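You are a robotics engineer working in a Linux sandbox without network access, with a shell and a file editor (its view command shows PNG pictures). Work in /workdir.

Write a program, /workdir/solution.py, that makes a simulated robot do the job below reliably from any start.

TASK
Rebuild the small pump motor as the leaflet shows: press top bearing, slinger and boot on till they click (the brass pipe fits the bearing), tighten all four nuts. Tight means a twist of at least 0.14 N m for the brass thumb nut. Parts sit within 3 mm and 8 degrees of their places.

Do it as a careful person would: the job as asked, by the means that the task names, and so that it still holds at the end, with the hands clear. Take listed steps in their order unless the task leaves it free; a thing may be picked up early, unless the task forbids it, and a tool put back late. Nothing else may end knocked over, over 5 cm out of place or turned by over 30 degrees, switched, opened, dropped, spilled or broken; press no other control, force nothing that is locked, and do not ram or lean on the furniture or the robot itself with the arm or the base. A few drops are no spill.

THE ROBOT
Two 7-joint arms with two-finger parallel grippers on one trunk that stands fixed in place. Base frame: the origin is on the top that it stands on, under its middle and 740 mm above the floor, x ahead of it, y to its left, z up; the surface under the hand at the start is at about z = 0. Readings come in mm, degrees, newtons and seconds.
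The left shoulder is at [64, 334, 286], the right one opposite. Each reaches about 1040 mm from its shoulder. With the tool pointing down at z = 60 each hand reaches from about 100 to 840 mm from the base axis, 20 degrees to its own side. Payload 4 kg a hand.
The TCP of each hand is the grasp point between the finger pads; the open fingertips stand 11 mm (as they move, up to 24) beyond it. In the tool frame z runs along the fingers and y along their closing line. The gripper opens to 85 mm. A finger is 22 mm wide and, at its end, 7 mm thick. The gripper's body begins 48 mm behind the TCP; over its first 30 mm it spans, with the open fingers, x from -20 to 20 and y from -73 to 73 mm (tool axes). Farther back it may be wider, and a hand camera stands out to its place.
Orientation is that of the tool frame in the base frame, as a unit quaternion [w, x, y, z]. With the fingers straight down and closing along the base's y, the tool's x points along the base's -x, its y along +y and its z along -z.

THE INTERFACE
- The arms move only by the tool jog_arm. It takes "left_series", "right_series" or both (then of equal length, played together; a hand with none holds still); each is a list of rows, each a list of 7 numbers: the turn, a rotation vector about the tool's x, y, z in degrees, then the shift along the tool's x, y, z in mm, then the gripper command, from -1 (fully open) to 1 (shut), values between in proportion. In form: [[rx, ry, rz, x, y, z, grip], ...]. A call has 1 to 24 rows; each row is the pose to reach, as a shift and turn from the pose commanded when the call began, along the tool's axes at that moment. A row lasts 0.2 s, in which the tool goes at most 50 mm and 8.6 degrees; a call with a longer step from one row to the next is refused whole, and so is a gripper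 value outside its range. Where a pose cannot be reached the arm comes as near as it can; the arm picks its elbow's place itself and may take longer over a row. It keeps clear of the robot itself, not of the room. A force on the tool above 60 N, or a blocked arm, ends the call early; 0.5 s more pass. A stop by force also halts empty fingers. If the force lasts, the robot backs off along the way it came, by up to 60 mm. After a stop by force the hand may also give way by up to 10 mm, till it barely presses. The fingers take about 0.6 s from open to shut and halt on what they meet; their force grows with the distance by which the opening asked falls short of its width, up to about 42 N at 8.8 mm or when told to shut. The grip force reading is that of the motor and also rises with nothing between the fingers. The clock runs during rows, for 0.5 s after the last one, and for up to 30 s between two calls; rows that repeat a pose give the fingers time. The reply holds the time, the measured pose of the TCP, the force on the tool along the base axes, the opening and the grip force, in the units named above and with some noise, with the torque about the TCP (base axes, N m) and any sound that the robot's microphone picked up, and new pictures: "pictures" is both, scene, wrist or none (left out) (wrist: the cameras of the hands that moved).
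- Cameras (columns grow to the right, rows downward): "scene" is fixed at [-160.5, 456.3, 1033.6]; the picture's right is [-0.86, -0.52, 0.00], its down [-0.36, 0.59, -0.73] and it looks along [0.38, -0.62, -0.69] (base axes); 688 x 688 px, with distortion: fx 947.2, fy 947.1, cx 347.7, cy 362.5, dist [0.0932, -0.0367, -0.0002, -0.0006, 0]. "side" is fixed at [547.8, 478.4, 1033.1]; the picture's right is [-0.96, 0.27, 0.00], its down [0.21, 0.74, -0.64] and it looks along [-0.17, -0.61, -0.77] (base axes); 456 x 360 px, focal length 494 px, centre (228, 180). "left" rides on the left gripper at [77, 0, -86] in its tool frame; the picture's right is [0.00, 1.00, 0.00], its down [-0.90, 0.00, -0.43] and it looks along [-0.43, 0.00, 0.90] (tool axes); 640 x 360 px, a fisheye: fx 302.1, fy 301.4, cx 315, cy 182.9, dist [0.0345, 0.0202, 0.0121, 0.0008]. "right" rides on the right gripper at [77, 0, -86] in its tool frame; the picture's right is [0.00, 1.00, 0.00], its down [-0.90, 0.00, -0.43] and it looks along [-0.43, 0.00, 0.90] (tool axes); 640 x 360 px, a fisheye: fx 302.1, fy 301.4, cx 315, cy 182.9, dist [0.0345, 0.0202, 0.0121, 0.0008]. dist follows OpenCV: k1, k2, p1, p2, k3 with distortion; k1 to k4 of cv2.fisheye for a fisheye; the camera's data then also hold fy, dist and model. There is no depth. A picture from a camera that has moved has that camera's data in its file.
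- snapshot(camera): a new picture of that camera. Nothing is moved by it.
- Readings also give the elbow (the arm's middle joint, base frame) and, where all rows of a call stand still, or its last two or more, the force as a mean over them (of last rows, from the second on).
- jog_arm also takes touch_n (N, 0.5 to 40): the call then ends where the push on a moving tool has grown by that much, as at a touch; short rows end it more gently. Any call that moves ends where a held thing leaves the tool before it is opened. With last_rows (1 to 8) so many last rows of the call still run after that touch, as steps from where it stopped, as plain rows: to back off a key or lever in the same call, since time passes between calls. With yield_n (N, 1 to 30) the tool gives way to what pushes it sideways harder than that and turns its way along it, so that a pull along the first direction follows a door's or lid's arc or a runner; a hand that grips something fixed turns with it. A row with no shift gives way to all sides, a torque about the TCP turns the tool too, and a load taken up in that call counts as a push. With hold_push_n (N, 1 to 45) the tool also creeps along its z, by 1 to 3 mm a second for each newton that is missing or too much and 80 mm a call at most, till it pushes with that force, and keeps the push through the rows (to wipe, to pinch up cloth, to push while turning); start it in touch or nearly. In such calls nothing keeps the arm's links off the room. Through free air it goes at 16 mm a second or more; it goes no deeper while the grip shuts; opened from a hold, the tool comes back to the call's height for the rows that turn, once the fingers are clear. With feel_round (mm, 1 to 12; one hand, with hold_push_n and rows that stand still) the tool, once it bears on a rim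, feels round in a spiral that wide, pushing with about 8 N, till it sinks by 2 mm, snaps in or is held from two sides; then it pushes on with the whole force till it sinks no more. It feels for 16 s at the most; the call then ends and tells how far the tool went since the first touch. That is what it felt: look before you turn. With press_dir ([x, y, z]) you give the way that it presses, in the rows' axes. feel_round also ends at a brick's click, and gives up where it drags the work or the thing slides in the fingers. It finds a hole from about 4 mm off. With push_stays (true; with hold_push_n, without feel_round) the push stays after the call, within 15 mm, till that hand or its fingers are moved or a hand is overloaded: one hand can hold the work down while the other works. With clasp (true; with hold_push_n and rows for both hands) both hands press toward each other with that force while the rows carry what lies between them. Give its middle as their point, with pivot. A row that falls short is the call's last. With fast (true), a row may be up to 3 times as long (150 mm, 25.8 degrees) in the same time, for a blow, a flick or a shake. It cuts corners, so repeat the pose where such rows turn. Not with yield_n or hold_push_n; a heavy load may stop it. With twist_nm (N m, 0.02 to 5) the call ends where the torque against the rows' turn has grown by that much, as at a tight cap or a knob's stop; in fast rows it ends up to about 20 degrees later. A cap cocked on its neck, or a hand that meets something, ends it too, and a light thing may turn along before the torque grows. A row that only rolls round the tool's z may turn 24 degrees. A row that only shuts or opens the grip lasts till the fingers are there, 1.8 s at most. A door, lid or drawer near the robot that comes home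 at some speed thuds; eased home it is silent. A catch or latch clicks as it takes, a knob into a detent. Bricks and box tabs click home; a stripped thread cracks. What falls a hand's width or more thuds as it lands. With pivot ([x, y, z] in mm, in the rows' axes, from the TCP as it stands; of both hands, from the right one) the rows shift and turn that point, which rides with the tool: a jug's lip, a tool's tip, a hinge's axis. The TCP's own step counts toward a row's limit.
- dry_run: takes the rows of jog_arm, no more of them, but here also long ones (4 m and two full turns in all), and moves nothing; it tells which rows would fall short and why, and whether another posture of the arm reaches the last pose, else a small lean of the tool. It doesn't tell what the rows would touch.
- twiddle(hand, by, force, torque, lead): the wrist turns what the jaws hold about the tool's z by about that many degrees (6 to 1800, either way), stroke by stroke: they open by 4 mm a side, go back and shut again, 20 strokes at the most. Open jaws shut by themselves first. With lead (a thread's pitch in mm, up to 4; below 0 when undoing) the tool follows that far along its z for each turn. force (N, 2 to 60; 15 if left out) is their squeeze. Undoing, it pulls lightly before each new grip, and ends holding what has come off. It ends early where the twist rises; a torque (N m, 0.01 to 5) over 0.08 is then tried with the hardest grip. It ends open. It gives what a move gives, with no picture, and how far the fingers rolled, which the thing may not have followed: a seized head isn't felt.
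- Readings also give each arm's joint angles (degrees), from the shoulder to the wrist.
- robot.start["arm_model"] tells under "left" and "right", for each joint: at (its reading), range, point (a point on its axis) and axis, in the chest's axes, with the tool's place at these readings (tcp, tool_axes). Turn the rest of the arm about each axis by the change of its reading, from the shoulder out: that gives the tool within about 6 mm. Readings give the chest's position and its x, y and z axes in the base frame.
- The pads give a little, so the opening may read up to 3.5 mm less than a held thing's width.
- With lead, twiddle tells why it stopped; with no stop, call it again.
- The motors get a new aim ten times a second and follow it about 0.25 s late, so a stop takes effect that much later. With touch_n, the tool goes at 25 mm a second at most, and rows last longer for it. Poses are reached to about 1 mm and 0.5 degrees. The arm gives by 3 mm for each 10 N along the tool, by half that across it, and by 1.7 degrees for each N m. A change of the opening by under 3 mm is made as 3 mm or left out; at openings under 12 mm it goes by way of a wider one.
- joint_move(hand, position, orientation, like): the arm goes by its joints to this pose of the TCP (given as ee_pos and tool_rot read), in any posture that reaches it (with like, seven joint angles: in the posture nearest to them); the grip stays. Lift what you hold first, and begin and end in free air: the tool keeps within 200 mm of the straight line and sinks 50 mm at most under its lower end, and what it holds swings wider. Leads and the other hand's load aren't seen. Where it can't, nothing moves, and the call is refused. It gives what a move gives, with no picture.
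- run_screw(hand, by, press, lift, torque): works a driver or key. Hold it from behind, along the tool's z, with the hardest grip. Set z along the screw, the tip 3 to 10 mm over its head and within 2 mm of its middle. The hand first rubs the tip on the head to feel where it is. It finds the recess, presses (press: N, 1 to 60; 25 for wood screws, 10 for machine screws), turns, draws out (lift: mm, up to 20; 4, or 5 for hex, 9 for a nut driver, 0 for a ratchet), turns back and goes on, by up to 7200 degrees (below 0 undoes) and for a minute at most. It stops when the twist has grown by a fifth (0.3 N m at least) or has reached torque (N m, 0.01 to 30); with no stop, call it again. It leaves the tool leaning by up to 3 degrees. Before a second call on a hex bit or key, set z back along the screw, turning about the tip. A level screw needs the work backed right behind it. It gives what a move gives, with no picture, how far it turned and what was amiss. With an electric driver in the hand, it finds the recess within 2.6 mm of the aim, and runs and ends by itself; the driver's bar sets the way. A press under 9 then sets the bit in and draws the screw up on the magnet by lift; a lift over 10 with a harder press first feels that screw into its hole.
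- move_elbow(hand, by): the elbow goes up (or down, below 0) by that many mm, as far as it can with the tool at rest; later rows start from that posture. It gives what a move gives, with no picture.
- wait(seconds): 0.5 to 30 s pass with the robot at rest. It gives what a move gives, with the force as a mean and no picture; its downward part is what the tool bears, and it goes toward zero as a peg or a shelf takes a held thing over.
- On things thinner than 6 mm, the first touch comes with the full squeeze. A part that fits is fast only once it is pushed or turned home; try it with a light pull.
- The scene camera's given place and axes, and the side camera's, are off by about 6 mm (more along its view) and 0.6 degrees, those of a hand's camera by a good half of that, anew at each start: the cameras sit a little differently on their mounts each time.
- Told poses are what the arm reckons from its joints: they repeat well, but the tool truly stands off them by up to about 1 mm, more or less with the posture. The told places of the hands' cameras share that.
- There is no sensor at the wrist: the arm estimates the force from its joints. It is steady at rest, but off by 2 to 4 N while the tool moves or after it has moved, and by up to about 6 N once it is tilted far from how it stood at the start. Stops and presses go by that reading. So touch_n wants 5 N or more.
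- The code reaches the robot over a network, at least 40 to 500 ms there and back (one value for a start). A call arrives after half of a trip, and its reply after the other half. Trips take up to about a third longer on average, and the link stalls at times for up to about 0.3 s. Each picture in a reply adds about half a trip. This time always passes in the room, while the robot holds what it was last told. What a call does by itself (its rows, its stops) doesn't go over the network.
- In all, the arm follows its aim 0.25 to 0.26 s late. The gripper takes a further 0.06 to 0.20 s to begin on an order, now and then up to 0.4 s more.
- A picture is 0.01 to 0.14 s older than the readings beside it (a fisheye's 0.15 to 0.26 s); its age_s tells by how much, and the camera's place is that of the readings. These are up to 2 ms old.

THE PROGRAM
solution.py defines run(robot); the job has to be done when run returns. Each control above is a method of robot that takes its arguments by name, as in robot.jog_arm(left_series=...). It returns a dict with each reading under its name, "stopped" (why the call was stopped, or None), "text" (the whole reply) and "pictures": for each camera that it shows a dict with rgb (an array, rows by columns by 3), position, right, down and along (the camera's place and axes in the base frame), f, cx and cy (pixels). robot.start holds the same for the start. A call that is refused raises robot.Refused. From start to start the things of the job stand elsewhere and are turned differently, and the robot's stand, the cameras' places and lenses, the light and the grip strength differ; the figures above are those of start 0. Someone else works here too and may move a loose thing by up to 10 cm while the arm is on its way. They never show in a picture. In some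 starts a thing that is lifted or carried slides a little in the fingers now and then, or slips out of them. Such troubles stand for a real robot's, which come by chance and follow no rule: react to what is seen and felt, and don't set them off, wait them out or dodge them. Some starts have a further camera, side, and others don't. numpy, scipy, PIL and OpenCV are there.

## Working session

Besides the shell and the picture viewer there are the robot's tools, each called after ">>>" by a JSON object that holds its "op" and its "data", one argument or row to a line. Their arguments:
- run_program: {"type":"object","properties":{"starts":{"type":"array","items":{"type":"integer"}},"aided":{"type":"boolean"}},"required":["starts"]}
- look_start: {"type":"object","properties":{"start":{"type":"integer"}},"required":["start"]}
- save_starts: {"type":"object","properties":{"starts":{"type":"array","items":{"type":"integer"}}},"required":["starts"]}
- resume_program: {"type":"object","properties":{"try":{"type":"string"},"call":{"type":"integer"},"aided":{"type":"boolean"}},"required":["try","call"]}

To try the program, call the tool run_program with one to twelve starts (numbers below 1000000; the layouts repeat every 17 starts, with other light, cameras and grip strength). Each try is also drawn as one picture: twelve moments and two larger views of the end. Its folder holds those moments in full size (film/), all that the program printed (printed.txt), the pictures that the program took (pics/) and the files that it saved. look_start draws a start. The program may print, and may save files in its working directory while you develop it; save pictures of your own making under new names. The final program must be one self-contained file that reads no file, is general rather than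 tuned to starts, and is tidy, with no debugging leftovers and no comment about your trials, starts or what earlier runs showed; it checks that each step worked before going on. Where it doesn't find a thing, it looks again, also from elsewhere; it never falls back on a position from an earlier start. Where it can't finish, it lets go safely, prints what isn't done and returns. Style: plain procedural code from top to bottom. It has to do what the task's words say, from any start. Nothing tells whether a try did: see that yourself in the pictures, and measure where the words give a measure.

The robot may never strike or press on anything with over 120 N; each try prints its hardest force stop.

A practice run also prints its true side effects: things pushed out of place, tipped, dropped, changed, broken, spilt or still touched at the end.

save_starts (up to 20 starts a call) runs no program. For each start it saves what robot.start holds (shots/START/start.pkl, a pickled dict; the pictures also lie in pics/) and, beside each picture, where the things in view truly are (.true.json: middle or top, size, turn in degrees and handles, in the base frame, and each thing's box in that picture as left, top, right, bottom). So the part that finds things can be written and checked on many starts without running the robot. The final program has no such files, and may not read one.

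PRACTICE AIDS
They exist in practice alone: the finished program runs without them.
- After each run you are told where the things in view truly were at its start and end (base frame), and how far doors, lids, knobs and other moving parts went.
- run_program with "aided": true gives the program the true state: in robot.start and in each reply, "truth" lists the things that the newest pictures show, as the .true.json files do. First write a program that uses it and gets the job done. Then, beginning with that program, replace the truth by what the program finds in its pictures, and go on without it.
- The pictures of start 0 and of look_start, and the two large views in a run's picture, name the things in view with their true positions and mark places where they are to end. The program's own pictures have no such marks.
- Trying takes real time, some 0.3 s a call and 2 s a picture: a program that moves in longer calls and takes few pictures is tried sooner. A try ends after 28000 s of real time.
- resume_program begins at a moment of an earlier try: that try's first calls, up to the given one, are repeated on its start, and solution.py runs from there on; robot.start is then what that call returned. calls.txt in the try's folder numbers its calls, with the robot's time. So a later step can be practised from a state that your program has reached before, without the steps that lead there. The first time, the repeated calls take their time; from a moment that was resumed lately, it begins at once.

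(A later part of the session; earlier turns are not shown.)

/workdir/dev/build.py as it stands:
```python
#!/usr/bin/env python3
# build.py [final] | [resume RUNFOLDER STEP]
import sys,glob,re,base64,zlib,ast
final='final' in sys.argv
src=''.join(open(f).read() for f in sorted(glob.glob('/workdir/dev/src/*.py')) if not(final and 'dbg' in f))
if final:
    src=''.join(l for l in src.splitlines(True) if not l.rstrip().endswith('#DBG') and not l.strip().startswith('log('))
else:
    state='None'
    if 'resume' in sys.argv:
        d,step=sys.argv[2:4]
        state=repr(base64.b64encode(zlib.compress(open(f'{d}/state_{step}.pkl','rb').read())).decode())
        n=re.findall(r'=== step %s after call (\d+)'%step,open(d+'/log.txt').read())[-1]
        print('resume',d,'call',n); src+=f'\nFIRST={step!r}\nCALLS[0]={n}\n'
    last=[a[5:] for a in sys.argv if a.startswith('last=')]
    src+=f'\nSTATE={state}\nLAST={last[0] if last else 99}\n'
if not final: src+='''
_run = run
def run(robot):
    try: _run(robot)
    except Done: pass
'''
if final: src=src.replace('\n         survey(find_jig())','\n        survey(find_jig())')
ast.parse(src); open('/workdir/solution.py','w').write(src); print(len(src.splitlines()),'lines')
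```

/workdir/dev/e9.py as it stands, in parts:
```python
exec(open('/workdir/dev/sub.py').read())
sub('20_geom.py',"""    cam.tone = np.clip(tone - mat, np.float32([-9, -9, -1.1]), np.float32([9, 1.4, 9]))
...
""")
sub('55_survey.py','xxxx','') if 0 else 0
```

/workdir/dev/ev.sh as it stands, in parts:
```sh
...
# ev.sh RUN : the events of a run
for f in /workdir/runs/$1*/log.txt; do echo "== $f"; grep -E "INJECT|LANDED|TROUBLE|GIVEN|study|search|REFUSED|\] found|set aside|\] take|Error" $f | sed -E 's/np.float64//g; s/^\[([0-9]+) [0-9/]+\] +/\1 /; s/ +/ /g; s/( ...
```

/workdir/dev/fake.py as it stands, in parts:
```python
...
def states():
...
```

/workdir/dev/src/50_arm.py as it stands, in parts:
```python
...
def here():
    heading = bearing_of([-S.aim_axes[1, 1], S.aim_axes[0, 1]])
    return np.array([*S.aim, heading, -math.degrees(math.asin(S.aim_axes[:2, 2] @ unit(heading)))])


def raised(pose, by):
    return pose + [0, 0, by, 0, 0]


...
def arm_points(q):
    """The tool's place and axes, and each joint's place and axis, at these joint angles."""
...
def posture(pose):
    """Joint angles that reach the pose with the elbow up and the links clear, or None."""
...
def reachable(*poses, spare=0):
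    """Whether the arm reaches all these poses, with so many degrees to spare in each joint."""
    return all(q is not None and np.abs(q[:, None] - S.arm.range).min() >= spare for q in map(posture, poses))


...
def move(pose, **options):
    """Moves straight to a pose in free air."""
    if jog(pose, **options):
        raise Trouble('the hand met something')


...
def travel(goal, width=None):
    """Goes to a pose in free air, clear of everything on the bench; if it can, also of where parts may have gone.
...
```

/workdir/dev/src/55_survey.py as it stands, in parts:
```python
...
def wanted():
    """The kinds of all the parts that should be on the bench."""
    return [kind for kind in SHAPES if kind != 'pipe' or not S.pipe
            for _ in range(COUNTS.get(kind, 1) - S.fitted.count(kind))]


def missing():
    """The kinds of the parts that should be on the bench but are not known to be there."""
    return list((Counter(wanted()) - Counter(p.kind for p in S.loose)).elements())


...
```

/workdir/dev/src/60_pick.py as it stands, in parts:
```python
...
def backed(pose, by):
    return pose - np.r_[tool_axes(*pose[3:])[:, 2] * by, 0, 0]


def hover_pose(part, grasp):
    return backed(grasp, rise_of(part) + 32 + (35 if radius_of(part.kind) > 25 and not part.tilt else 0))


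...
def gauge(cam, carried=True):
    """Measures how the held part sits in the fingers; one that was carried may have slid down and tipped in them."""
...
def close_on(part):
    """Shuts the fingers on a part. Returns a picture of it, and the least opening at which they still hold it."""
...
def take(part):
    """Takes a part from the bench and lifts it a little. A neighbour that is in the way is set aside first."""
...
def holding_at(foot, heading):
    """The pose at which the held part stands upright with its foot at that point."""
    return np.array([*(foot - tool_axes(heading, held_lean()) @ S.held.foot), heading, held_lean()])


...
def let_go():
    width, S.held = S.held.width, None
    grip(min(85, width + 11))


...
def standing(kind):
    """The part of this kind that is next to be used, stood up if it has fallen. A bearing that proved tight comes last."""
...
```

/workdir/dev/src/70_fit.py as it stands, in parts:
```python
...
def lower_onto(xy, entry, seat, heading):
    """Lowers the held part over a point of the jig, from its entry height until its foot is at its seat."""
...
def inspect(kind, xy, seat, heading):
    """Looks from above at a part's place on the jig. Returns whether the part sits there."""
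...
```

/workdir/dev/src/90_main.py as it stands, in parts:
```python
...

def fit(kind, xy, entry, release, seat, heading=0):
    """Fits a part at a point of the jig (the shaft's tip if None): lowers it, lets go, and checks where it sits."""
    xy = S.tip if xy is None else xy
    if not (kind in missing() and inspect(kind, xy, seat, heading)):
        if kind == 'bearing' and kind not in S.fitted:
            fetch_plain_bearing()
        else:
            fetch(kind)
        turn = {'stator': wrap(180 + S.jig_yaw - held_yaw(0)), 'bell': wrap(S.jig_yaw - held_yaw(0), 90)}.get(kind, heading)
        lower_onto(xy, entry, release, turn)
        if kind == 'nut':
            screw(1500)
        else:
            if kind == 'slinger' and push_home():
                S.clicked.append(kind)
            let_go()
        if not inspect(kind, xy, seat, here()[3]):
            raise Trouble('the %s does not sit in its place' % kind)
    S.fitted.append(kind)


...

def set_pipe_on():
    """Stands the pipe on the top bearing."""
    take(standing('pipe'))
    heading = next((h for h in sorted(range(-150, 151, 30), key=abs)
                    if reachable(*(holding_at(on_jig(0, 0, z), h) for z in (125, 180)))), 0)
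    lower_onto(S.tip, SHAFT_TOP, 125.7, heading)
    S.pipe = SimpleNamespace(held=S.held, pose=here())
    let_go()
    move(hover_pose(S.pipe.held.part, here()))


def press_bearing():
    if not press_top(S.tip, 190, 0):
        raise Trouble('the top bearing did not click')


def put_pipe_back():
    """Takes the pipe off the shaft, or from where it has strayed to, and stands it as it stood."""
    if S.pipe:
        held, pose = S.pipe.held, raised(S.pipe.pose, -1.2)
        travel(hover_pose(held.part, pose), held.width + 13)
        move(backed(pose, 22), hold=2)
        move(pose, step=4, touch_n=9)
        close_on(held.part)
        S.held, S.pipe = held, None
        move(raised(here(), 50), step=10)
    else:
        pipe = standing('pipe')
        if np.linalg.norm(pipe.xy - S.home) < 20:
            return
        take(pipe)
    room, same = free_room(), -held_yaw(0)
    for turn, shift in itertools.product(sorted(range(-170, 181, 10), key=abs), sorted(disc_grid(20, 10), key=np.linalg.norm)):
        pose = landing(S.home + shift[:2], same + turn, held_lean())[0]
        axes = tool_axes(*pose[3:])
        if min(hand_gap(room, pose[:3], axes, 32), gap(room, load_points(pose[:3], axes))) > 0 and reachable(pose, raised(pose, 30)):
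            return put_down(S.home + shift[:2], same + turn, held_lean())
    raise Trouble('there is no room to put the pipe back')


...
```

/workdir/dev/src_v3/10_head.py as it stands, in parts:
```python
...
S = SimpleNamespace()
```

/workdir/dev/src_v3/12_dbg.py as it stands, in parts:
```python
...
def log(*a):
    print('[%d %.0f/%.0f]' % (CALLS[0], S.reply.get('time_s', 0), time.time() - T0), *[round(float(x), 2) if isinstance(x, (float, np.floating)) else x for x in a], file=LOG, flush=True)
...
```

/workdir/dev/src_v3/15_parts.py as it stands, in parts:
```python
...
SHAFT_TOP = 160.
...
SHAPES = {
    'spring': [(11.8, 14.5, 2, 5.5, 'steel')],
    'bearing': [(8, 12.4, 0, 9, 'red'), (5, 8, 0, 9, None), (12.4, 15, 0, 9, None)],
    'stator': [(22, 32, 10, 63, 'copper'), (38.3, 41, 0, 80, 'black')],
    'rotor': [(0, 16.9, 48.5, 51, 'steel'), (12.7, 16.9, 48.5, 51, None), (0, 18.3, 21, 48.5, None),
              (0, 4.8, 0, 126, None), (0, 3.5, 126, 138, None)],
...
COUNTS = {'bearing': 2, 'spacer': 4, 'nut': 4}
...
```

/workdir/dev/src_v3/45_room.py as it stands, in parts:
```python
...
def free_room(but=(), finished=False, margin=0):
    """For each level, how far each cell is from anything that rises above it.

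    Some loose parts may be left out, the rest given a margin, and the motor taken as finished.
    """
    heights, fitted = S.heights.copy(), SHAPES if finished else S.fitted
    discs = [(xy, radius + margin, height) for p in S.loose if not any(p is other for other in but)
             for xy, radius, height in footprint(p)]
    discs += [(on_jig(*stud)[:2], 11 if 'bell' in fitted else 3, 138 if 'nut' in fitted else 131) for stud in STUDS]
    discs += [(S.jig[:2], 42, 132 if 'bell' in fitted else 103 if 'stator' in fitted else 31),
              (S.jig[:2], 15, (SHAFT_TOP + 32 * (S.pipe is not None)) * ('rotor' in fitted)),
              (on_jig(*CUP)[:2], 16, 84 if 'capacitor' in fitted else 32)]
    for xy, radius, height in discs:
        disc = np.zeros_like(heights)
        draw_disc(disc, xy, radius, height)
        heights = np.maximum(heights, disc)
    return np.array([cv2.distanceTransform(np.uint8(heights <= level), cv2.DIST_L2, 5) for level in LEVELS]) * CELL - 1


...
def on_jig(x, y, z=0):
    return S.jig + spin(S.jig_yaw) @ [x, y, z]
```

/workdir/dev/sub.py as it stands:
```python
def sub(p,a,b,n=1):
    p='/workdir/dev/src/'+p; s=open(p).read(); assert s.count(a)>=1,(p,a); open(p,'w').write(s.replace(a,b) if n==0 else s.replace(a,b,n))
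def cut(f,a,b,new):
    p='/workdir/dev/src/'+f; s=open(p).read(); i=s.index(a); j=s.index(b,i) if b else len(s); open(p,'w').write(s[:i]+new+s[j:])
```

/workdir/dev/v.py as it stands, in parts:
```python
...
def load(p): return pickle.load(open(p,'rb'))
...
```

```bash
cd /workdir && export OMP_NUM_THREADS=1; (timeout 560 python3 dev/fake.py 0 1 2 3 4 5 6 7 8 > /tmp/f1.txt 2>&1 & timeout 560 python3 dev/fake.py 9 10 11 12 13 14 15 16 > /tmp/f2.txt 2>&1; wait); cut -c1-200 /tmp/f1.txt /tmp/f2.txt
```

```text
0 OK t 1040 calls 537 jm 68 pics 113 cpu 23 noroute 2 via 1 3:stator(10) 6:sleeve(20) 7:bearing(29) 12:spacer(-29) 21:slinger(14) 23:capacitor(10) 24:boot(14) []
1 OK t 1121 calls 575 jm 71 pics 119 cpu 34 noroute 2 via 0 2:bearing(0) 3:stator(10) 6:sleeve(14) 11:bell(14) 12:spacer(25) 13:spacer(-35) 18:nut(20) 23:capacitor(5) 24:boot(5) []
2 OK t 1057 calls 568 jm 71 pics 119 cpu 33 noroute 0 via 0 2:bearing(14) 3:stator(25) 5:fan(5) 7:bearing(29) 13:spacer(5) 14:spacer(10) 16:nut(25) 21:slinger(35) 24:boot(5) []
3 OK t 1016 calls 515 jm 63 pics 107 cpu 25 noroute 8 via 0 2:bearing(0) 2:bearing(14) 3:stator(20) 19:nut(-10) 24:boot(20) [(3, [203.0, -321.0, 69.0], [24.0, 24.0, 3.0, 145.0, 15.0, 29.0, 12.0], np.f
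4 OK t 1047 calls 543 jm 68 pics 112 cpu 27 noroute 2 via 2 2:rotor(5) 2:bearing(29) 5:fan(29) 6:sleeve(-55) 18:nut(-10) 23:capacitor(20) 24:boot(25) []
5 OK t 1147 calls 586 jm 72 pics 119 cpu 42 noroute 8 via 1 0:spacer(-29) 1:spring(-10) 2:bearing(0) 2:bearing(-25) 3:stator(20) 12:spacer(-35) 21:slinger(10) 23:capacitor(35) 24:boot(20) []
6 OK t 1150 calls 613 jm 74 pics 124 cpu 29 noroute 0 via 0 1:spring(20) 2:bearing(-5) 5:fan(10) 7:bearing(14) 13:spacer(14) 15:spacer(29) 16:nut(10) 18:nut(25) 19:nut(20) 21:slinger(25) 23:capacitor(
7 OK t 1106 calls 562 jm 71 pics 116 cpu 37 noroute 4 via 2 2:bearing(0) 3:stator(-5) 12:spacer(-59) 15:spacer(29) 16:nut(5) 17:nut(25) 23:capacitor(14) 24:boot(5) []
8 OK t 1117 calls 579 jm 72 pics 119 cpu 23 noroute 0 via 1 1:spring(-29) 2:bearing(14) 3:stator(29) 5:fan(10) 15:spacer(10) 16:nut(29) 17:nut(10) 18:nut(10) 21:slinger(20) []
9 OK t 1056 calls 573 jm 70 pics 118 cpu 26 noroute 0 via 0 2:rotor(5) 2:bearing(5) 2:bearing(0) 2:bearing(25) 11:bell(20) 12:spacer(10) 13:spacer(5) 23:capacitor(-10) 24:boot(20) [('wall', 2), (2, [1
10 OK t 1086 calls 565 jm 71 pics 116 cpu 43 noroute 10 via 2 3:stator(5) 6:sleeve(25) 15:spacer(35) 16:nut(-35) 17:nut(5) 18:nut(-20) 21:slinger(20) 23:capacitor(25) []
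11 OK t 1108 calls 581 jm 73 pics 121 cpu 40 noroute 6 via 1 2:bearing(5) 2:bearing(0) 2:bearing(20) 5:fan(25) 6:sleeve(-14) 12:spacer(10) 14:spacer(10) 21:slinger(5) 23:capacitor(10) 24:boot(29) []
12 OK t 1003 calls 524 jm 64 pics 109 cpu 27 noroute 4 via 0 1:spring(14) 2:rotor(10) 6:sleeve(5) 13:spacer(29) 14:spacer(14) 21:slinger(29) []
13 OK t 1032 calls 538 jm 70 pics 113 cpu 48 noroute 24 via 3 2:bearing(0) 3:stator(25) 5:fan(10) 6:sleeve(20) 13:spacer(5) 15:spacer(25) 21:slinger(20) []
14 OK t 1206 calls 620 jm 80 pics 127 cpu 41 noroute 4 via 4 2:rotor(10) 2:bearing(-5) 6:sleeve(20) 7:bearing(20) 12:spacer(14) 16:nut(14) 17:nut(10) 18:nut(25) 19:nut(29) 21:slinger(14) 23:capacitor(
15 OK t 1155 calls 600 jm 75 pics 125 cpu 28 noroute 0 via 0 1:spring(20) 2:bearing(-40) 2:bearing(0) 2:bearing(-29) 3:stator(5) 6:sleeve(14) 15:spacer(14) 16:nut(25) 21:slinger(29) 23:capacitor(10) 2
16 OK t 1012 calls 538 jm 66 pics 112 cpu 32 noroute 6 via 0 2:rotor(14) 6:sleeve(5) 13:spacer(10) 14:spacer(35) 15:spacer(5) 17:nut(14) 23:capacitor(14) []
```

```bash
cd /workdir && cat > /tmp/ed3.py <<'E'
exec(open('dev/sub.py').read())
f='90_main.py'
sub(f,'''def fit(kind, xy, entry''','''def has_dropped_in(kind, xy, seats, heading):
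    """Whether a part that is missing from the bench has come down in its place."""
    return kind in missing() and any(inspect(kind, xy, seat, heading) for seat in seats)


def fit(kind, xy, entry''')
sub(f,"    if not (kind in missing() and inspect(kind, xy, seat, heading)):","    if not has_dropped_in(kind, xy, {seat, release}, heading):")
cut(f,"def set_pipe_on():","def press_bearing",'''def set_pipe_on():
    """Stands the pipe on the top bearing, and notes how it was held."""
    if not (S.pipe and has_dropped_in('pipe', S.tip, [126], 0)):
        take(standing('pipe'))
        heading = next((h for h in sorted(range(-150, 151, 30), key=abs)
                        if reachable(*(holding_at(on_jig(0, 0, z), h) for z in (125, 180)))), 0)
        S.pipe = SimpleNamespace(held=S.held, pose=holding_at(on_jig(*S.tip, 127), heading))
        lower_onto(S.tip, SHAFT_TOP, 125.7, heading)
        S.pipe.pose = here()
        let_go()
        move(hover_pose(S.pipe.held.part, here()))
        log('pipe seen', inspect('pipe', S.tip, 126, 0))
    S.fitted.append('pipe')


''')
cut(f,"    if S.pipe:\n        held, pose","    else:\n        pipe = standing",'''    if 'pipe' in S.fitted or has_dropped_in('pipe', S.tip, [125], 0):
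        held, pose = S.pipe.held, raised(S.pipe.pose, -1.2)
        travel(hover_pose(held.part, pose), held.width + 13)
        move(backed(pose, 22), hold=2)
        move(pose, step=4, touch_n=9)
        cam = close_on(held.part)[0]
        S.held, S.fitted = held, [kind for kind in S.fitted if kind != 'pipe']
        gauge(cam)
        move(raised(here(), 50), step=10)
''')
sub('55_survey.py','''    return [kind for kind in SHAPES if kind != 'pipe' or not S.pipe
            for _ in range(COUNTS.get(kind, 1) - S.fitted.count(kind))]''','''    return [kind for kind in SHAPES for _ in range(COUNTS.get(kind, 1) - S.fitted.count(kind))]''')
sub('45_room.py',"(SHAFT_TOP + 32 * (S.pipe is not None)) * ('rotor' in fitted))","(SHAFT_TOP + 32 * ('pipe' in S.fitted + missing())) * ('rotor' in fitted))")
E
python3 /tmp/ed3.py; grep -n "S.pipe\|S.home" dev/src/*.py | cut -c1-170
```

```text
dev/src/60_pick.py:197:    if part.kind == 'pipe' and S.home is None:
dev/src/60_pick.py:198:        S.home = part.xy
dev/src/90_main.py:43:    if not (S.pipe and has_dropped_in('pipe', S.tip, [126], 0)):
dev/src/90_main.py:47:        S.pipe = SimpleNamespace(held=S.held, pose=holding_at(on_jig(*S.tip, 127), heading))
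dev/src/90_main.py:49:        S.pipe.pose = here()
dev/src/90_main.py:51:        move(hover_pose(S.pipe.held.part, here()))
dev/src/90_main.py:64:        held, pose = S.pipe.held, raised(S.pipe.pose, -1.2)
dev/src/90_main.py:74:        if np.linalg.norm(pipe.xy - S.home) < 20:
dev/src/90_main.py:79:        pose = landing(S.home + shift[:2], same + turn, held_lean())[0]
dev/src/90_main.py:82:            return put_down(S.home + shift[:2], same + turn, held_lean())
```

```bash
cd /workdir && cat > /tmp/ed4.py <<'E'
exec(open('dev/sub.py').read())
f='90_main.py'
sub('45_room.py',"('pipe' in S.fitted + missing())","('pipe' in S.fitted)")
sub(f,"        cam = close_on(held.part)[0]\n","        close_on(held.part)\n")
sub(f,"        gauge(cam)\n        move(raised(here(), 50), step=10)","        move(raised(here(), 50), step=10)")
sub(f,"inspect('pipe', S.tip, 126, 0))","inspect('pipe', S.tip, 126, here()[3]))")
E
python3 /tmp/ed4.py; export OMP_NUM_THREADS=1; (timeout 560 python3 dev/fake.py 0 5 > /tmp/f1.txt 2>&1 & timeout 560 python3 dev/fake.py 9 13 > /tmp/f2.txt 2>&1; wait); cut -c1-400 /tmp/f1.txt /tmp/f2.txt
```

```text
0 OK t 1042 calls 539 jm 68 pics 114 cpu 23 noroute 2 via 1 3:stator(10) 6:sleeve(20) 7:bearing(29) 12:spacer(-29) 21:slinger(14) 23:capacitor(10) 24:boot(14) []
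5 OK t 1150 calls 588 jm 72 pics 120 cpu 38 noroute 8 via 1 0:spacer(-29) 1:spring(-10) 2:bearing(0) 2:bearing(-25) 3:stator(20) 12:spacer(-35) 21:slinger(10) 23:capacitor(35) 24:boot(20) []
9 OK t 1059 calls 575 jm 70 pics 119 cpu 27 noroute 0 via 0 2:rotor(5) 2:bearing(5) 2:bearing(0) 2:bearing(25) 11:bell(20) 12:spacer(10) 13:spacer(5) 23:capacitor(-10) 24:boot(20) [('wall', 2), (2, [110.0, -110.0, 28.0], [67.0, 30.0, -5.0, 145.0, -13.0, 7.0, -48.0], np.float64(0.3), np.float64(0.0)), (2, [110.0, -110.0, 28.0], [67.0, 30.0, -5.0, 145.0, -13.0, 7.0, -49.0], np.float64(0.3), np.float
13 OK t 1034 calls 540 jm 70 pics 114 cpu 47 noroute 24 via 3 2:bearing(0) 3:stator(25) 5:fan(10) 6:sleeve(20) 13:spacer(5) 15:spacer(25) 21:slinger(20) []
```

```bash
cd /workdir && python3 dev/build.py && tail -12 solution.py
```

```text
1903 lines
    except Trouble as trouble:
        print('The hand could not be drawn clear: %s.' % trouble)
    if not steps:
        print('The motor is rebuilt.')

STATE=None
LAST=99

_run = run
def run(robot):
    try: _run(robot)
    except Done: pass
```

>>> {"op": "run_program", "data": {
  "starts": [204,211,215,217]
}}

```text
start 204: the program ran to its end; ended at 1964 s after 615 calls; force stops 0; side effects: none; picture: runs/029_start204/film.png
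truly, at the start (base frame, mm): wave spring middle [403.0, -115.0, 4.0], turned -149.0 degrees; small ball bearing middle [256.0, -699.0, 5.0], turned 163.0 degrees; small stator middle [204.0, -450.0, 40.0], turned 2.0 degrees; small rotor middle [332.0, -627.0, 69.0], turned -118.0 degrees; cooling fan middle [149.0, -568.0, 14.0], turned 35.0 degrees; brass shaft sleeve middle [184.0, -279.0, 6.0], turned -134.0 degrees; small end bell middle [454.0, -638.0, 16.0], turned 59.0 degrees; stud spacer middle [364.0, -384.0, 5.0], turned -82.0 degrees; stud spacer middle [474.0, -338.0, 5.0], turned -144.0 degrees; stud spacer middle [465.0, -253.0, 5.0], turned -115.0 degrees; stud spacer middle [310.0, -334.0, 5.0], turned 170.0 degrees; small capacitor middle [415.0, -310.0, 32.0], turned -160.0 degrees; small ball bearing middle [248.0, -156.0, 5.0], turned 79.0 degrees; brass thumb nut middle [478.0, -480.0, 7.0], turned 112.0 degrees; brass thumb nut middle [319.0, -537.0, 7.0], turned 94.0 degrees; brass thumb nut middle [305.0, -468.0, 7.0], turned 31.0 degrees
truly, at the end (base frame, mm): wave spring middle [380.0, -232.0, 18.0], turned 161.0 degrees; small ball bearing middle [380.0, -232.0, 26.0], turned -174.0 degrees; small stator middle [380.0, -232.0, 62.0], turned -90.0 degrees; small rotor middle [380.0, -232.0, 91.0], turned -116.0 degrees; cooling fan middle [380.0, -232.0, 90.0], turned 37.0 degrees; brass shaft sleeve middle [380.0, -232.0, 110.0], turned -112.0 degrees; small end bell middle [381.0, -231.0, 114.0], turned 0.0 degrees; stud spacer middle [345.0, -197.0, 115.0], turned -47.0 degrees; stud spacer middle [345.0, -267.0, 115.0], turned -144.0 degrees; stud spacer middle [416.0, -197.0, 115.0], turned -75.0 degrees; stud spacer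 middle [416.0, -267.0, 115.0], turned -69.0 degrees; small capacitor middle [381.0, -152.0, 44.0], turned -68.0 degrees; small ball bearing middle [380.0, -232.0, 120.0], turned 96.0 degrees; brass thumb nut middle [345.0, -267.0, 126.0], turned 150.0 degrees; brass thumb nut middle [345.0, -197.0, 126.0], turned 135.0 degrees; brass thumb nut middle [415.0, -267.0, 126.0], turned 47.0 degrees
The motor is rebuilt.

start 211: the program ran to its end; ended at 2091 s after 712 calls; force stops 0; side effects: none; picture: runs/029_start211/film.png
truly, at the start (base frame, mm): wave spring middle [232.0, -145.0, 4.0], turned 143.0 degrees; small ball bearing middle [302.0, -504.0, 5.0], turned -165.0 degrees; small stator middle [51.0, -553.0, 40.0], turned -121.0 degrees; small rotor middle [483.0, -610.0, 69.0], turned -11.0 degrees; cooling fan middle [360.0, -363.0, 14.0], turned -32.0 degrees; brass shaft sleeve middle [508.0, -489.0, 6.0], turned 65.0 degrees; small end bell middle [332.0, -654.0, 16.0], turned 42.0 degrees; stud spacer middle [292.0, -155.0, 5.0], turned 178.0 degrees; stud spacer middle [266.0, -226.0, 5.0], turned -62.0 degrees; stud spacer middle [380.0, -113.0, 5.0], turned 135.0 degrees; stud spacer middle [185.0, -271.0, 5.0], turned -91.0 degrees; small capacitor middle [184.0, -216.0, 32.0], turned 157.0 degrees; small ball bearing middle [457.0, -304.0, 5.0], turned -87.0 degrees; brass thumb nut middle [463.0, -454.0, 7.0], turned 15.0 degrees; brass thumb nut middle [154.0, -596.0, 7.0], turned -137.0 degrees; brass thumb nut middle [172.0, -328.0, 7.0], turned -160.0 degrees
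truly, at the end (base frame, mm): wave spring middle [380.0, -231.0, 18.0], turned 126.0 degrees; small ball bearing middle [380.0, -232.0, 26.0], turned -134.0 degrees; small stator middle [380.0, -231.0, 62.0], turned -91.0 degrees; small rotor middle [380.0, -232.0, 91.0], turned -5.0 degrees; cooling fan middle [380.0, -232.0, 90.0], turned 26.0 degrees; brass shaft sleeve middle [380.0, -232.0, 110.0], turned -80.0 degrees; small end bell middle [380.0, -232.0, 114.0], turned -90.0 degrees; stud spacer middle [415.0, -268.0, 115.0], turned -141.0 degrees; stud spacer middle [416.0, -197.0, 115.0], turned 109.0 degrees; stud spacer middle [345.0, -268.0, 115.0], turned -3.0 degrees; stud spacer middle [345.0, -197.0, 115.0], turned 5.0 degrees; small capacitor middle [380.0, -152.0, 44.0], turned -113.0 degrees; small ball bearing middle [380.0, -232.0, 120.0], turned -108.0 degrees; brass thumb nut middle [345.0, -267.0, 126.0], turned -70.0 degrees; brass thumb nut middle [345.0, -197.0, 126.0], turned -123.0 degrees; brass thumb nut middle [415.0, -267.0, 126.0], turned 118.0 degrees
Trouble: the bearing is no longer where it was.
Trouble: the bearing slipped out of the fingers.
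Trouble: the spacer slipped out of the fingers.
The motor is rebuilt.

start 215: the program ran to its end; ended at 1897 s after 641 calls; force stops 0; side effects: none; picture: runs/029_start215/film.png
truly, at the start (base frame, mm): wave spring middle [499.0, -469.0, 4.0], turned -168.0 degrees; small ball bearing middle [154.0, -207.0, 5.0], turned 92.0 degrees; small stator middle [275.0, -502.0, 40.0], turned -90.0 degrees; small rotor middle [90.0, -562.0, 69.0], turned -27.0 degrees; cooling fan middle [192.0, -702.0, 14.0], turned -82.0 degrees; brass shaft sleeve middle [236.0, -308.0, 6.0], turned 75.0 degrees; small end bell middle [397.0, -659.0, 16.0], turned -27.0 degrees; stud spacer middle [281.0, -199.0, 5.0], turned -98.0 degrees; stud spacer middle [336.0, -435.0, 5.0], turned -64.0 degrees; stud spacer middle [190.0, -466.0, 5.0], turned 34.0 degrees; stud spacer middle [490.0, -561.0, 5.0], turned 122.0 degrees; small capacitor middle [253.0, -372.0, 32.0], turned -162.0 degrees; small ball bearing middle [221.0, -180.0, 5.0], turned 117.0 degrees; brass thumb nut middle [405.0, -428.0, 7.0], turned -156.0 degrees; brass thumb nut middle [152.0, -589.0, 7.0], turned -68.0 degrees; brass thumb nut middle [481.0, -286.0, 7.0], turned -32.0 degrees
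truly, at the end (base frame, mm): wave spring middle [381.0, -232.0, 18.0], turned 149.0 degrees; small ball bearing middle [380.0, -232.0, 26.0], turned 95.0 degrees; small stator middle [380.0, -232.0, 62.0], turned -90.0 degrees; small rotor middle [380.0, -232.0, 91.0], turned -27.0 degrees; cooling fan middle [380.0, -232.0, 90.0], turned -52.0 degrees; brass shaft sleeve middle [380.0, -232.0, 110.0], turned 109.0 degrees; small end bell middle [380.0, -232.0, 114.0], turned -90.0 degrees; stud spacer middle [415.0, -197.0, 115.0], turned -121.0 degrees; stud spacer middle [415.0, -267.0, 115.0], turned -10.0 degrees; stud spacer middle [345.0, -267.0, 115.0], turned -52.0 degrees; stud spacer middle [345.0, -197.0, 115.0], turned -157.0 degrees; small capacitor middle [380.0, -152.0, 44.0], turned -67.0 degrees; small ball bearing middle [380.0, -232.0, 120.0], turned -48.0 degrees; brass thumb nut middle [415.0, -268.0, 126.0], turned -82.0 degrees; brass thumb nut middle [345.0, -197.0, 126.0], turned -43.0 degrees; brass thumb nut middle [415.0, -197.0, 126.0], turned -74.0 degrees
The motor is rebuilt.

start 217: the program ran to its end; ended at 647 s after 238 calls; force stops 0; side effects: none; picture: runs/029_start217/film.png
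truly, at the start (base frame, mm): wave spring middle [157.0, 271.0, 4.0], turned -55.0 degrees; small ball bearing middle [109.0, 104.0, 5.0], turned 134.0 degrees; small stator middle [-2.0, -183.0, 40.0], turned 28.0 degrees; small rotor middle [277.0, -164.0, 69.0], turned -125.0 degrees; cooling fan middle [232.0, -243.0, 14.0], turned -86.0 degrees; brass shaft sleeve middle [88.0, 37.0, 6.0], turned 37.0 degrees; small end bell middle [304.0, -353.0, 16.0], turned -133.0 degrees; stud spacer middle [28.0, 88.0, 5.0], turned -81.0 degrees; stud spacer middle [188.0, -152.0, 5.0], turned 32.0 degrees; stud spacer middle [356.0, -56.0, 5.0], turned 175.0 degrees; stud spacer middle [462.0, -190.0, 5.0], turned 173.0 degrees; small capacitor middle [237.0, -18.0, 32.0], turned -154.0 degrees; small ball bearing middle [170.0, 116.0, 5.0], turned -108.0 degrees; brass thumb nut middle [407.0, -13.0, 7.0], turned 16.0 degrees; brass thumb nut middle [304.0, 205.0, 7.0], turned -160.0 degrees; brass thumb nut middle [90.0, -66.0, 7.0], turned -8.0 degrees
truly, at the end (base frame, mm): wave spring middle [157.0, 271.0, 4.0], turned -55.0 degrees; small ball bearing middle [109.0, 104.0, 5.0], turned 134.0 degrees; small stator middle [-2.0, -183.0, 40.0], turned 28.0 degrees; small rotor middle [277.0, -164.0, 69.0], turned -125.0 degrees; cooling fan middle [232.0, -243.0, 14.0], turned -86.0 degrees; brass shaft sleeve middle [88.0, 37.0, 6.0], turned 37.0 degrees; small end bell middle [304.0, -353.0, 16.0], turned -133.0 degrees; stud spacer middle [28.0, 88.0, 5.0], turned -81.0 degrees; stud spacer middle [188.0, -152.0, 5.0], turned 32.0 degrees; stud spacer middle [356.0, -56.0, 5.0], turned 175.0 degrees; stud spacer middle [462.0, -190.0, 5.0], turned 173.0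 degrees; small capacitor middle [237.0, -18.0, 32.0], turned -154.0 degrees; small ball bearing middle [170.0, 116.0, 5.0], turned -108.0 degrees; brass thumb nut middle [407.0, -13.0, 7.0], turned 16.0 degrees; brass thumb nut middle [304.0, 205.0, 7.0], turned -160.0 degrees; brass thumb nut middle [90.0, -66.0, 7.0], turned -8.0 degrees
Trouble: the robot refused a move (it found no way there; nothing moved).
Trouble: the fingers missed the spring.
Trouble: the fingers missed the spring.
Trouble: the fingers missed the spring.
Trouble: the fingers missed the spring.
Trouble: the fingers missed the spring.
Trouble: the fingers missed the spring.
Trouble: the fingers missed the spring.
Stopped: eight tries failed. Not done: fit the wave spring; fit the bottom bearing; fit the stator; fit the rotor; fit the fan; fit the sleeve; fit the top bearing; set the pipe on the top bearing; press the top bearing on; put the pipe back; fit the end bell; fit spacer 1; fit spacer 2; fit spacer 3; fit spacer 4; run on nut 1; run on nut 2; run on nut 3; run on nut 4; tighten the nuts; fit the slinger; press the slinger on; fit the capacitor; fit the boot; press the boot on.
```

```bash
cd /workdir; grep -v "   fit " runs/029_start217/log.txt | sed -n '38,125p' | sed -E 's/^\[([0-9]+) [0-9/]+\] +/\1 /; s/ +/ /g; s/np.float64//g' | cut -c1-220
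```

```text
21 travel [157.6 271.5 61.2 10. 0. ] [[110.0, 158.0, 300.0], [158.0, 272.0, 61.0]]
21 REFUSED [157.6 271.5 61.2 10. 0. ] [ 80.8 54. 0.3 67.2 -0.3 58.8 -70.5] [ 66.9 28.8 -29.4 73.6 14. 81.4 -95.4]
21 travel [157.6 271.5 61.2 10. 0. ] [[109.0, 158.0, 300.0], [169.0, -8.0, 161.0], [158.0, 272.0, 61.0]]
22 joint [168.5 -8.1 160.8 -11.9 -0. ] w 85.2 g0 F [-0.2 0.1 0.4] 
22 REFUSED [157.6 271.5 61.2 10. 0. ] [ 80.8 54. 0.3 67.2 -0.3 58.8 -70.5] [ 70.2 16. -1.2 118.5 0.4 45.5 -83.7]
22 travel [157.6 271.5 61.2 10. 0. ] None
22 take spring [157.6 271.5 26.7 15. 0. ] 41.0
22 travel [157.6 271.5 61.2 15. 0. ] None
22 take spring [157.6 271.5 26.7 350. 0. ] 41.0
22 travel [157.6 271.5 61.2 350. 0. ] None
22 take spring [157.6 271.5 26.7 335. 0. ] 35.0
22 travel [157.6 271.5 61.2 335. 0. ] [[168.0, -8.0, 161.0], [158.0, 272.0, 61.0]]
22 REFUSED [157.6 271.5 61.2 335. 0. ] [ 80.8 53.9 0.3 67.2 -0.3 58.8 -105.5] [ 70.2 16. -1.2 118.5 0.4 45.5 -83.7]
22 travel [157.6 271.5 61.2 335. 0. ] [[168.0, -8.0, 161.0], [333.0, 43.0, 271.0], [158.0, 272.0, 61.0]]
23 joint [333.1 43.2 271.1 -37.4 -0. ] w 85.2 g0 F [-0.4 -0.7 0. ] 
23 REFUSED [157.6 271.5 61.2 335. 0. ] [ 80.8 53.9 0.3 67.2 -0.3 58.8 -105.5] [ 54.1 22.5 0.8 84.8 -0.4 72.5 -90.6]
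23 travel [157.6 271.5 61.2 335. 0. ] None
23 take spring [157.6 271.5 26.7 345. 0. ] 35.0
23 travel [157.6 271.5 61.2 345. 0. ] None
23 take spring [157.6 271.5 26.7 350. 0. ] 35.0
23 travel [157.6 271.5 61.2 350. 0. ] None
23 take spring [157.6 271.5 26.7 20. 0. ] 35.0
23 travel [157.6 271.5 61.2 20. 0. ] [[333.0, 43.0, 271.0], [158.0, 272.0, 125.0]]
23 REFUSED [157.6 271.5 125. 20. 0. ] [ 80.8 49.6 0.3 63.7 -0.2 66.8 -60.5] [ 54.1 22.5 0.8 84.8 -0.4 72.5 -90.6]
23 travel [157.6 271.5 61.2 20. 0. ] None
23 take spring [157.6 271.5 26.7 100. 0. ] 35.0
23 travel [157.6 271.5 61.2 100. 0. ] [[333.0, 43.0, 271.0], [158.0, 272.0, 85.0]]
23 REFUSED [157.6 271.5 85. 100. 0. ] [80.8 52.2 0.3 66.1 -0.2 61.7 19.5] [ 54.1 22.5 0.8 84.8 -0.4 72.5 -90.6]
23 TROUBLE the robot refused a move (it found no way there; nothing moved) 
24 jog_a [332.6 43.1 270.8 -37.3 0.1] w 85.2 g0 F [-0.4 -0.5 -0.4] 
24 travel [389.6 98.1 300. 0. 0. ] [[333.0, 43.0, 271.0], [263.0, -168.0, 186.0], [390.0, 98.0, 300.0]]
25 joint [ 263. -169. 186.1 -42.5 -0. ] w 85.2 g0 F [-0.3 0.2 -0.9] 
26 joint [389.5 98.3 300.1 0. -0. ] w 85.2 g0 F [-1.6 -0.6 -1. ] 
27 jog_a [389.5 98.2 300.1 0. -0. ] w 85.2 g0 F [-1.5 -0.5 -1. ] 
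27 picture 11 1
27 travel [389.6 -81.9 300. 0. 0. ] [[390.0, 98.0, 300.0], [390.0, -82.0, 300.0]]
28 joint [389.5 -82.5 300.2 0. -0. ] w 85.2 g0 F [-0.1 -0.3 -1.5] 
29 jog_a [389.5 -82. 300. 0. -0. ] w 85.2 g0 F [-0.2 -0.2 -1.2] 
29 picture 12 1
29 travel [ 389.6 -261.9 300. 0. 0. ] [[390.0, -82.0, 300.0], [390.0, -262.0, 300.0]]
30 joint [ 389.8 -262.1 300.5 0. -0. ] w 85.2 g0 F [ 0.3 -0.3 -1. ] 
31 jog_a [ 390. -261.6 300.2 0. -0. ] w 85.2 g0 F [ 0.5 -0.1 -0.9] 
31 picture 13 1
31 travel [199.6 -81.9 300. 0. 0. ] [[390.0, -262.0, 300.0], [200.0, -82.0, 300.0]]
32 joint [199.3 -82.1 300.2 0. -0. ] w 85.2 g0 F [-0.5 -0.2 -0.6] 
33 jog_a [199.4 -82.3 300. 0. -0. ] w 85.2 g0 F [-0.1 -0.5 -0.3] 
33 picture 14 1
33 travel [199.6 98.1 300. 0. 0. ] [[200.0, -82.0, 300.0], [200.0, 98.0, 300.0]]
34 joint [199.2 98.3 300.1 0. -0. ] w 85.2 g0 F [ 0. -0.5 -0.8] 
35 jog_a [199.5 97.8 300.3 0. -0. ] w 85.2 g0 F [-0.1 -0.7 -0.7] 
35 picture 15 1
35 travel [109.6 158.1 300. 0. 0. ] [[200.0, 98.0, 300.0], [263.0, -168.0, 186.0], [110.0, 158.0, 300.0]]
36 joint [ 262.8 -168.5 186.5 -42.5 -0. ] w 85.2 g0 F [-1.5 -0.9 -1. ] 
37 joint [109.1 158.2 299.9 0. -0. ] w 85.2 g0 F [-0.2 -0.1 -1.1] 
38 jog_a [109.5 157.9 300.1 0. -0. ] w 85.2 g0 F [-0.1 -0.2 -1. ] 
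38 picture 16 1
38 found 20 of 20 [('bell', [302.0, -353.0], (0.34)), ('stator', [-2.0, -181.0], (0.33)), ('fan', [230.0, -243.0], (0.3)), ('pipe', [442.0, -89.0], (0.52)), ('spacer', [462.0, -190.0], (0.5)), ('nut', [304.0, 206.0], (0.
38 take spring [157.6 271.5 26.7 5. 0. ] 41.0
38 travel [157.6 271.5 61.2 5. 0. ] [[110.0, 158.0, 300.0], [390.0, -82.0, 300.0], [158.0, 272.0, 61.0]]
39 joint [389.9 -82.5 299.9 0. -0. ] w 85.2 g0 F [-1.4 0. -0.8] 
39 REFUSED [157.6 271.5 61.2 5. 0. ] [ 80.8 54. 0.3 67.2 -0.3 58.8 -75.5] [ 34.3 15.2 -3. 90. 0.7 74.9 -37.5]
39 travel [157.6 271.5 61.2 5. 0. ] [[390.0, -82.0, 300.0], [174.0, 19.0, 280.0], [158.0, 272.0, 61.0]]
40 joint [174.4 19. 279.7 22.1 -0. ] w 85.2 g0 F [ 0.7 -0.9 -0.7] 
40 REFUSED [157.6 271.5 61.2 5. 0. ] [ 80.8 54. 0.3 67.2 -0.3 58.8 -75.5] [ 70.2 10.1 -1.7 100.6 0.3 69.3 -49.9]
40 travel [157.6 271.5 61.2 5. 0. ] [[174.0, 19.0, 280.0], [263.0, -168.0, 186.0], [158.0, 272.0, 85.0]]
41 joint [ 263.7 -168.8 186.8 -42.5 -0. ] w 85.2 g0 F [-0.5 -0.6 -0.3] 
42 joint [157.4 271.5 84.5 5. -0. ] w 85.2 g0 F [-0.9 0.1 0.1] 
43 jog_a [157.8 271.5 85. 5. -0. ] w 40.8 g0 F [-1. -0.1 0.2] 
44 jog_a [157.8 271.8 60.7 5. -0. ] w 40.8 g0 F [ 0.1 -0.5 0. ] 
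45 jog_a [157.6 271.5 60.9 5. -0. ] w 40.8 g0 F [-0.1 -0.4 -0.3] 
45 picture 17 1
45 pinpoint spring [-0.7 -0.7] 0.51 0.49
46 jog_a [157.6 271.5 60.8 5. -0. ] w 40.8 g0 F [ 0.1 -0.5 -0.3] right hand out of reach, approached as far as the arm can: row 1 (row 1: the arm would meet the other arm; short by 27.0 mm and 0.0 degrees)
47 jog_a {'touch_n': 9} [156.9 271.3 43.6 5. -0. ] w 40.8 g0 F [-0.2 -0.6 0.1] right hand out of reach, approached as far as the arm can: row 6 (row 6: the arm would meet the other arm; short by 5.0 mm and 0.0 degrees)
48 jog_a [157.1 271.4 43.7 5. -0. ] w 0.0 g24 F [-0.1 -0.5 0.3] 
48 picture 18 1
48 TROUBLE the fingers missed the spring 
49 jog_a [157.1 271.4 43.6 5. -0. ] w 8.1 g0 F [-0.1 -0.7 0.4] 
50 jog_a {'touch_n': 15} [157.4 271.2 95. 5. -0. ] w 8.1 g0 F [-0.3 -0.2 -1.5] 
50 travel [389.6 98.1 300. 0. 0. ] [[157.0, 271.0, 95.0], [390.0, 98.0, 300.0]]
51 joint [389.5 97.6 300.8 0. -0. ] w 8.1 g0 F [-0.4 0.3 1. ] 
52 jog_a [389.6 98. 300.3 0. -0. ] w 85.2 g0 F [-0.8 0.6 0.4] 
52 picture 19 1
52 travel [389.6 -81.9 300. 0. 0. ] [[390.0, 98.0, 300.0], [390.0, -82.0, 300.0]]
53 joint [389.1 -82.4 300.1 0. -0. ] w 85.2 g0 F [-1.2 -0.6 -0.5] 
54 jog_a [389.1 -82. 299.7 0. -0. ] w 85.2 g0 F [-1.3 -0.6 -0.5] 
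54 picture 20 1
54 travel [ 389.6 -261.9 300. 0. 0. ] [[390.0, -82.0, 300.0], [390.0, -262.0, 300.0]]
```

View /workdir/runs/029_start217/film.png

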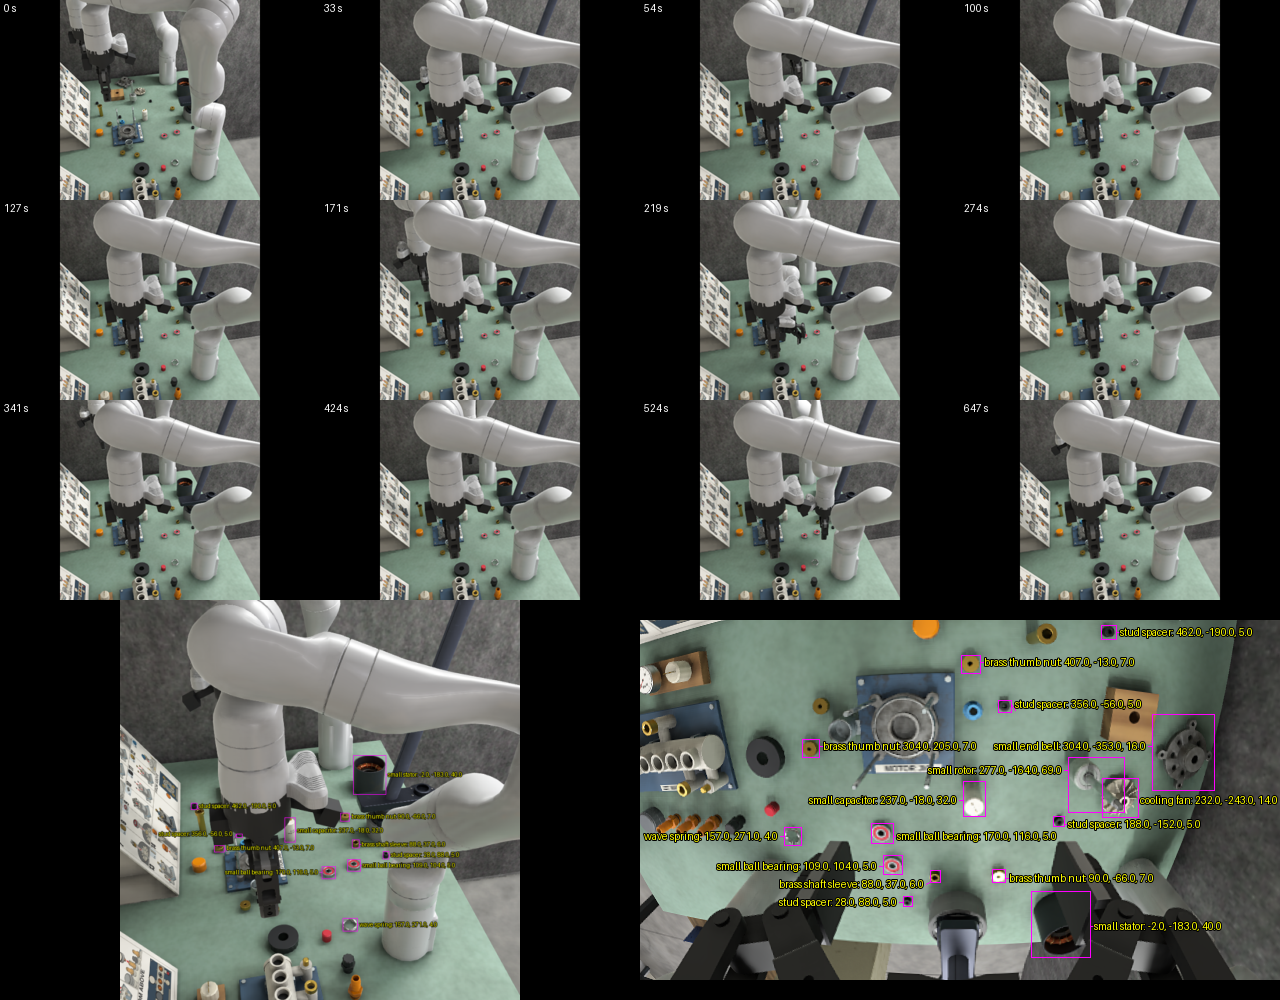

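```bash
cd /workdir && grep -h "out of reach" runs/02[2-9]*/log.txt | wc -l; grep "out of reach" runs/02[2-9]*/log.txt | sed -E 's/runs.//; s/.log.txt:\[([0-9]+) [0-9/]+\] +/ \1 /; s/ +/ /g; s/right hand out of reach, approached as far as the arm can//; s/ w [0-9.]+ g[0-9]+ F \[[^]]*\]//' | grep -v 029_start217 | cut -c1-200 | tail -40; grep -c REFUSED runs/02[4-9]*/log.txt | grep -v ":0"; cat > /tmp/a.py <<'E'
exec(open('dev/fake.py').read().split("if __name__")[0])
for s,st in states().items():
    L=np.array([64,334]); print(s,st['jig'].round(),st['base'].round(),round(st['wall']),sorted((round(np.linalg.norm(p.xy-L)),p.kind) for p in st['loose'])[:2])
vars(S).update(load('runs/029_start217/state_1.pkl'))
for z in (60,43.6,26.7):
    q=posture(np.array([157,271.3,z,5,0])); print(q,arm_points(q)[2].round().tolist())
E
python3 /tmp/a.py
```

```text
14
runs/027_start10/log.txt:15
runs/027_start14/log.txt:6
runs/027_start7/log.txt:5
runs/028_start11/log.txt:1
runs/028_start16/log.txt:5
runs/029_start217/log.txt:11
0 [ 382. -231.    0.] [  60. -330.] -721 [(522, 'bearing'), (537, 'boot')]
1 [ 380. -233.   -0.] [  60. -330.] -723 [(432, 'spring'), (523, 'spacer')]
2 [ 380. -233.    0.] [  60. -330.] -725 [(448, 'capacitor'), (466, 'boot')]
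3 [380.  69.  -0.] [  60. -330.] -419 [(139, 'capacitor'), (269, 'bearing')]
4 [ 381. -232.   -0.] [  60. -330.] -722 [(431, 'spacer'), (512, 'slinger')]
5 [ 379. -231.    0.] [  60. -330.] -721 [(443, 'bearing'), (475, 'nut')]
6 [ 380. -232.    0.] [  60. -330.] -720 [(466, 'spacer'), (529, 'spring')]
7 [ 378. -233.   -0.] [  60. -330.] -727 [(447, 'boot'), (509, 'spring')]
8 [ 330. -282.   -0.] [  60. -330.] -772 [(489, 'nut'), (528, 'boot')]
9 [380.  67.   0.] [  60. -330.] -421 [(164, 'slinger'), (192, 'spacer')]
10 [ 380. -231.    0.] [  60. -330.] -721 [(413, 'spacer'), (537, 'boot')]
11 [ 379. -232.   -0.] [  60. -330.] -724 [(537, 'bearing'), (548, 'bearing')]
12 [ 380. -231.    0.] [  60. -330.] -723 [(435, 'bearing'), (485, 'spacer')]
13 [330.  69.   0.] [  60. -330.] -421 [(111, 'spring'), (234, 'bearing')]
14 [ 329. -283.   -0.] [  60. -330.] -773 [(508, 'slinger'), (537, 'spacer')]
15 [ 329. -282.    0.] [  60. -330.] -772 [(495, 'capacitor'), (567, 'spacer')]
16 [ 380. -232.    0.] [  60. -330.] -720 [(471, 'nut'), (528, 'slinger')]
[ 80.82  54.     0.28  67.36  -0.26  58.64 -75.52] [[60.0, -330.0, 158.0], [65.0, -331.0, 286.0], [99.0, -164.0, 409.0], [120.0, 5.0, 533.0], [143.0, 182.0, 425.0], [157.0, 271.0, 370.0], [157.0, 271.0, 202.0]]
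[ 80.83  55.29   0.29  67.94  -0.28  56.77 -75.51] [[60.0, -330.0, 158.0], [65.0, -331.0, 286.0], [99.0, -161.0, 406.0], [120.0, 11.0, 525.0], [143.0, 184.0, 411.0], [157.0, 271.0, 353.0], [157.0, 271.0, 186.0]]
[ 80.83  56.68   0.3   68.41  -0.3   54.91 -75.49] [[60.0, -330.0, 158.0], [65.0, -331.0, 286.0], [100.0, -158.0, 401.0], [121.0, 16.0, 517.0], [143.0, 186.0, 397.0], [157.0, 271.0, 336.0], [157.0, 271.0, 169.0]]
```

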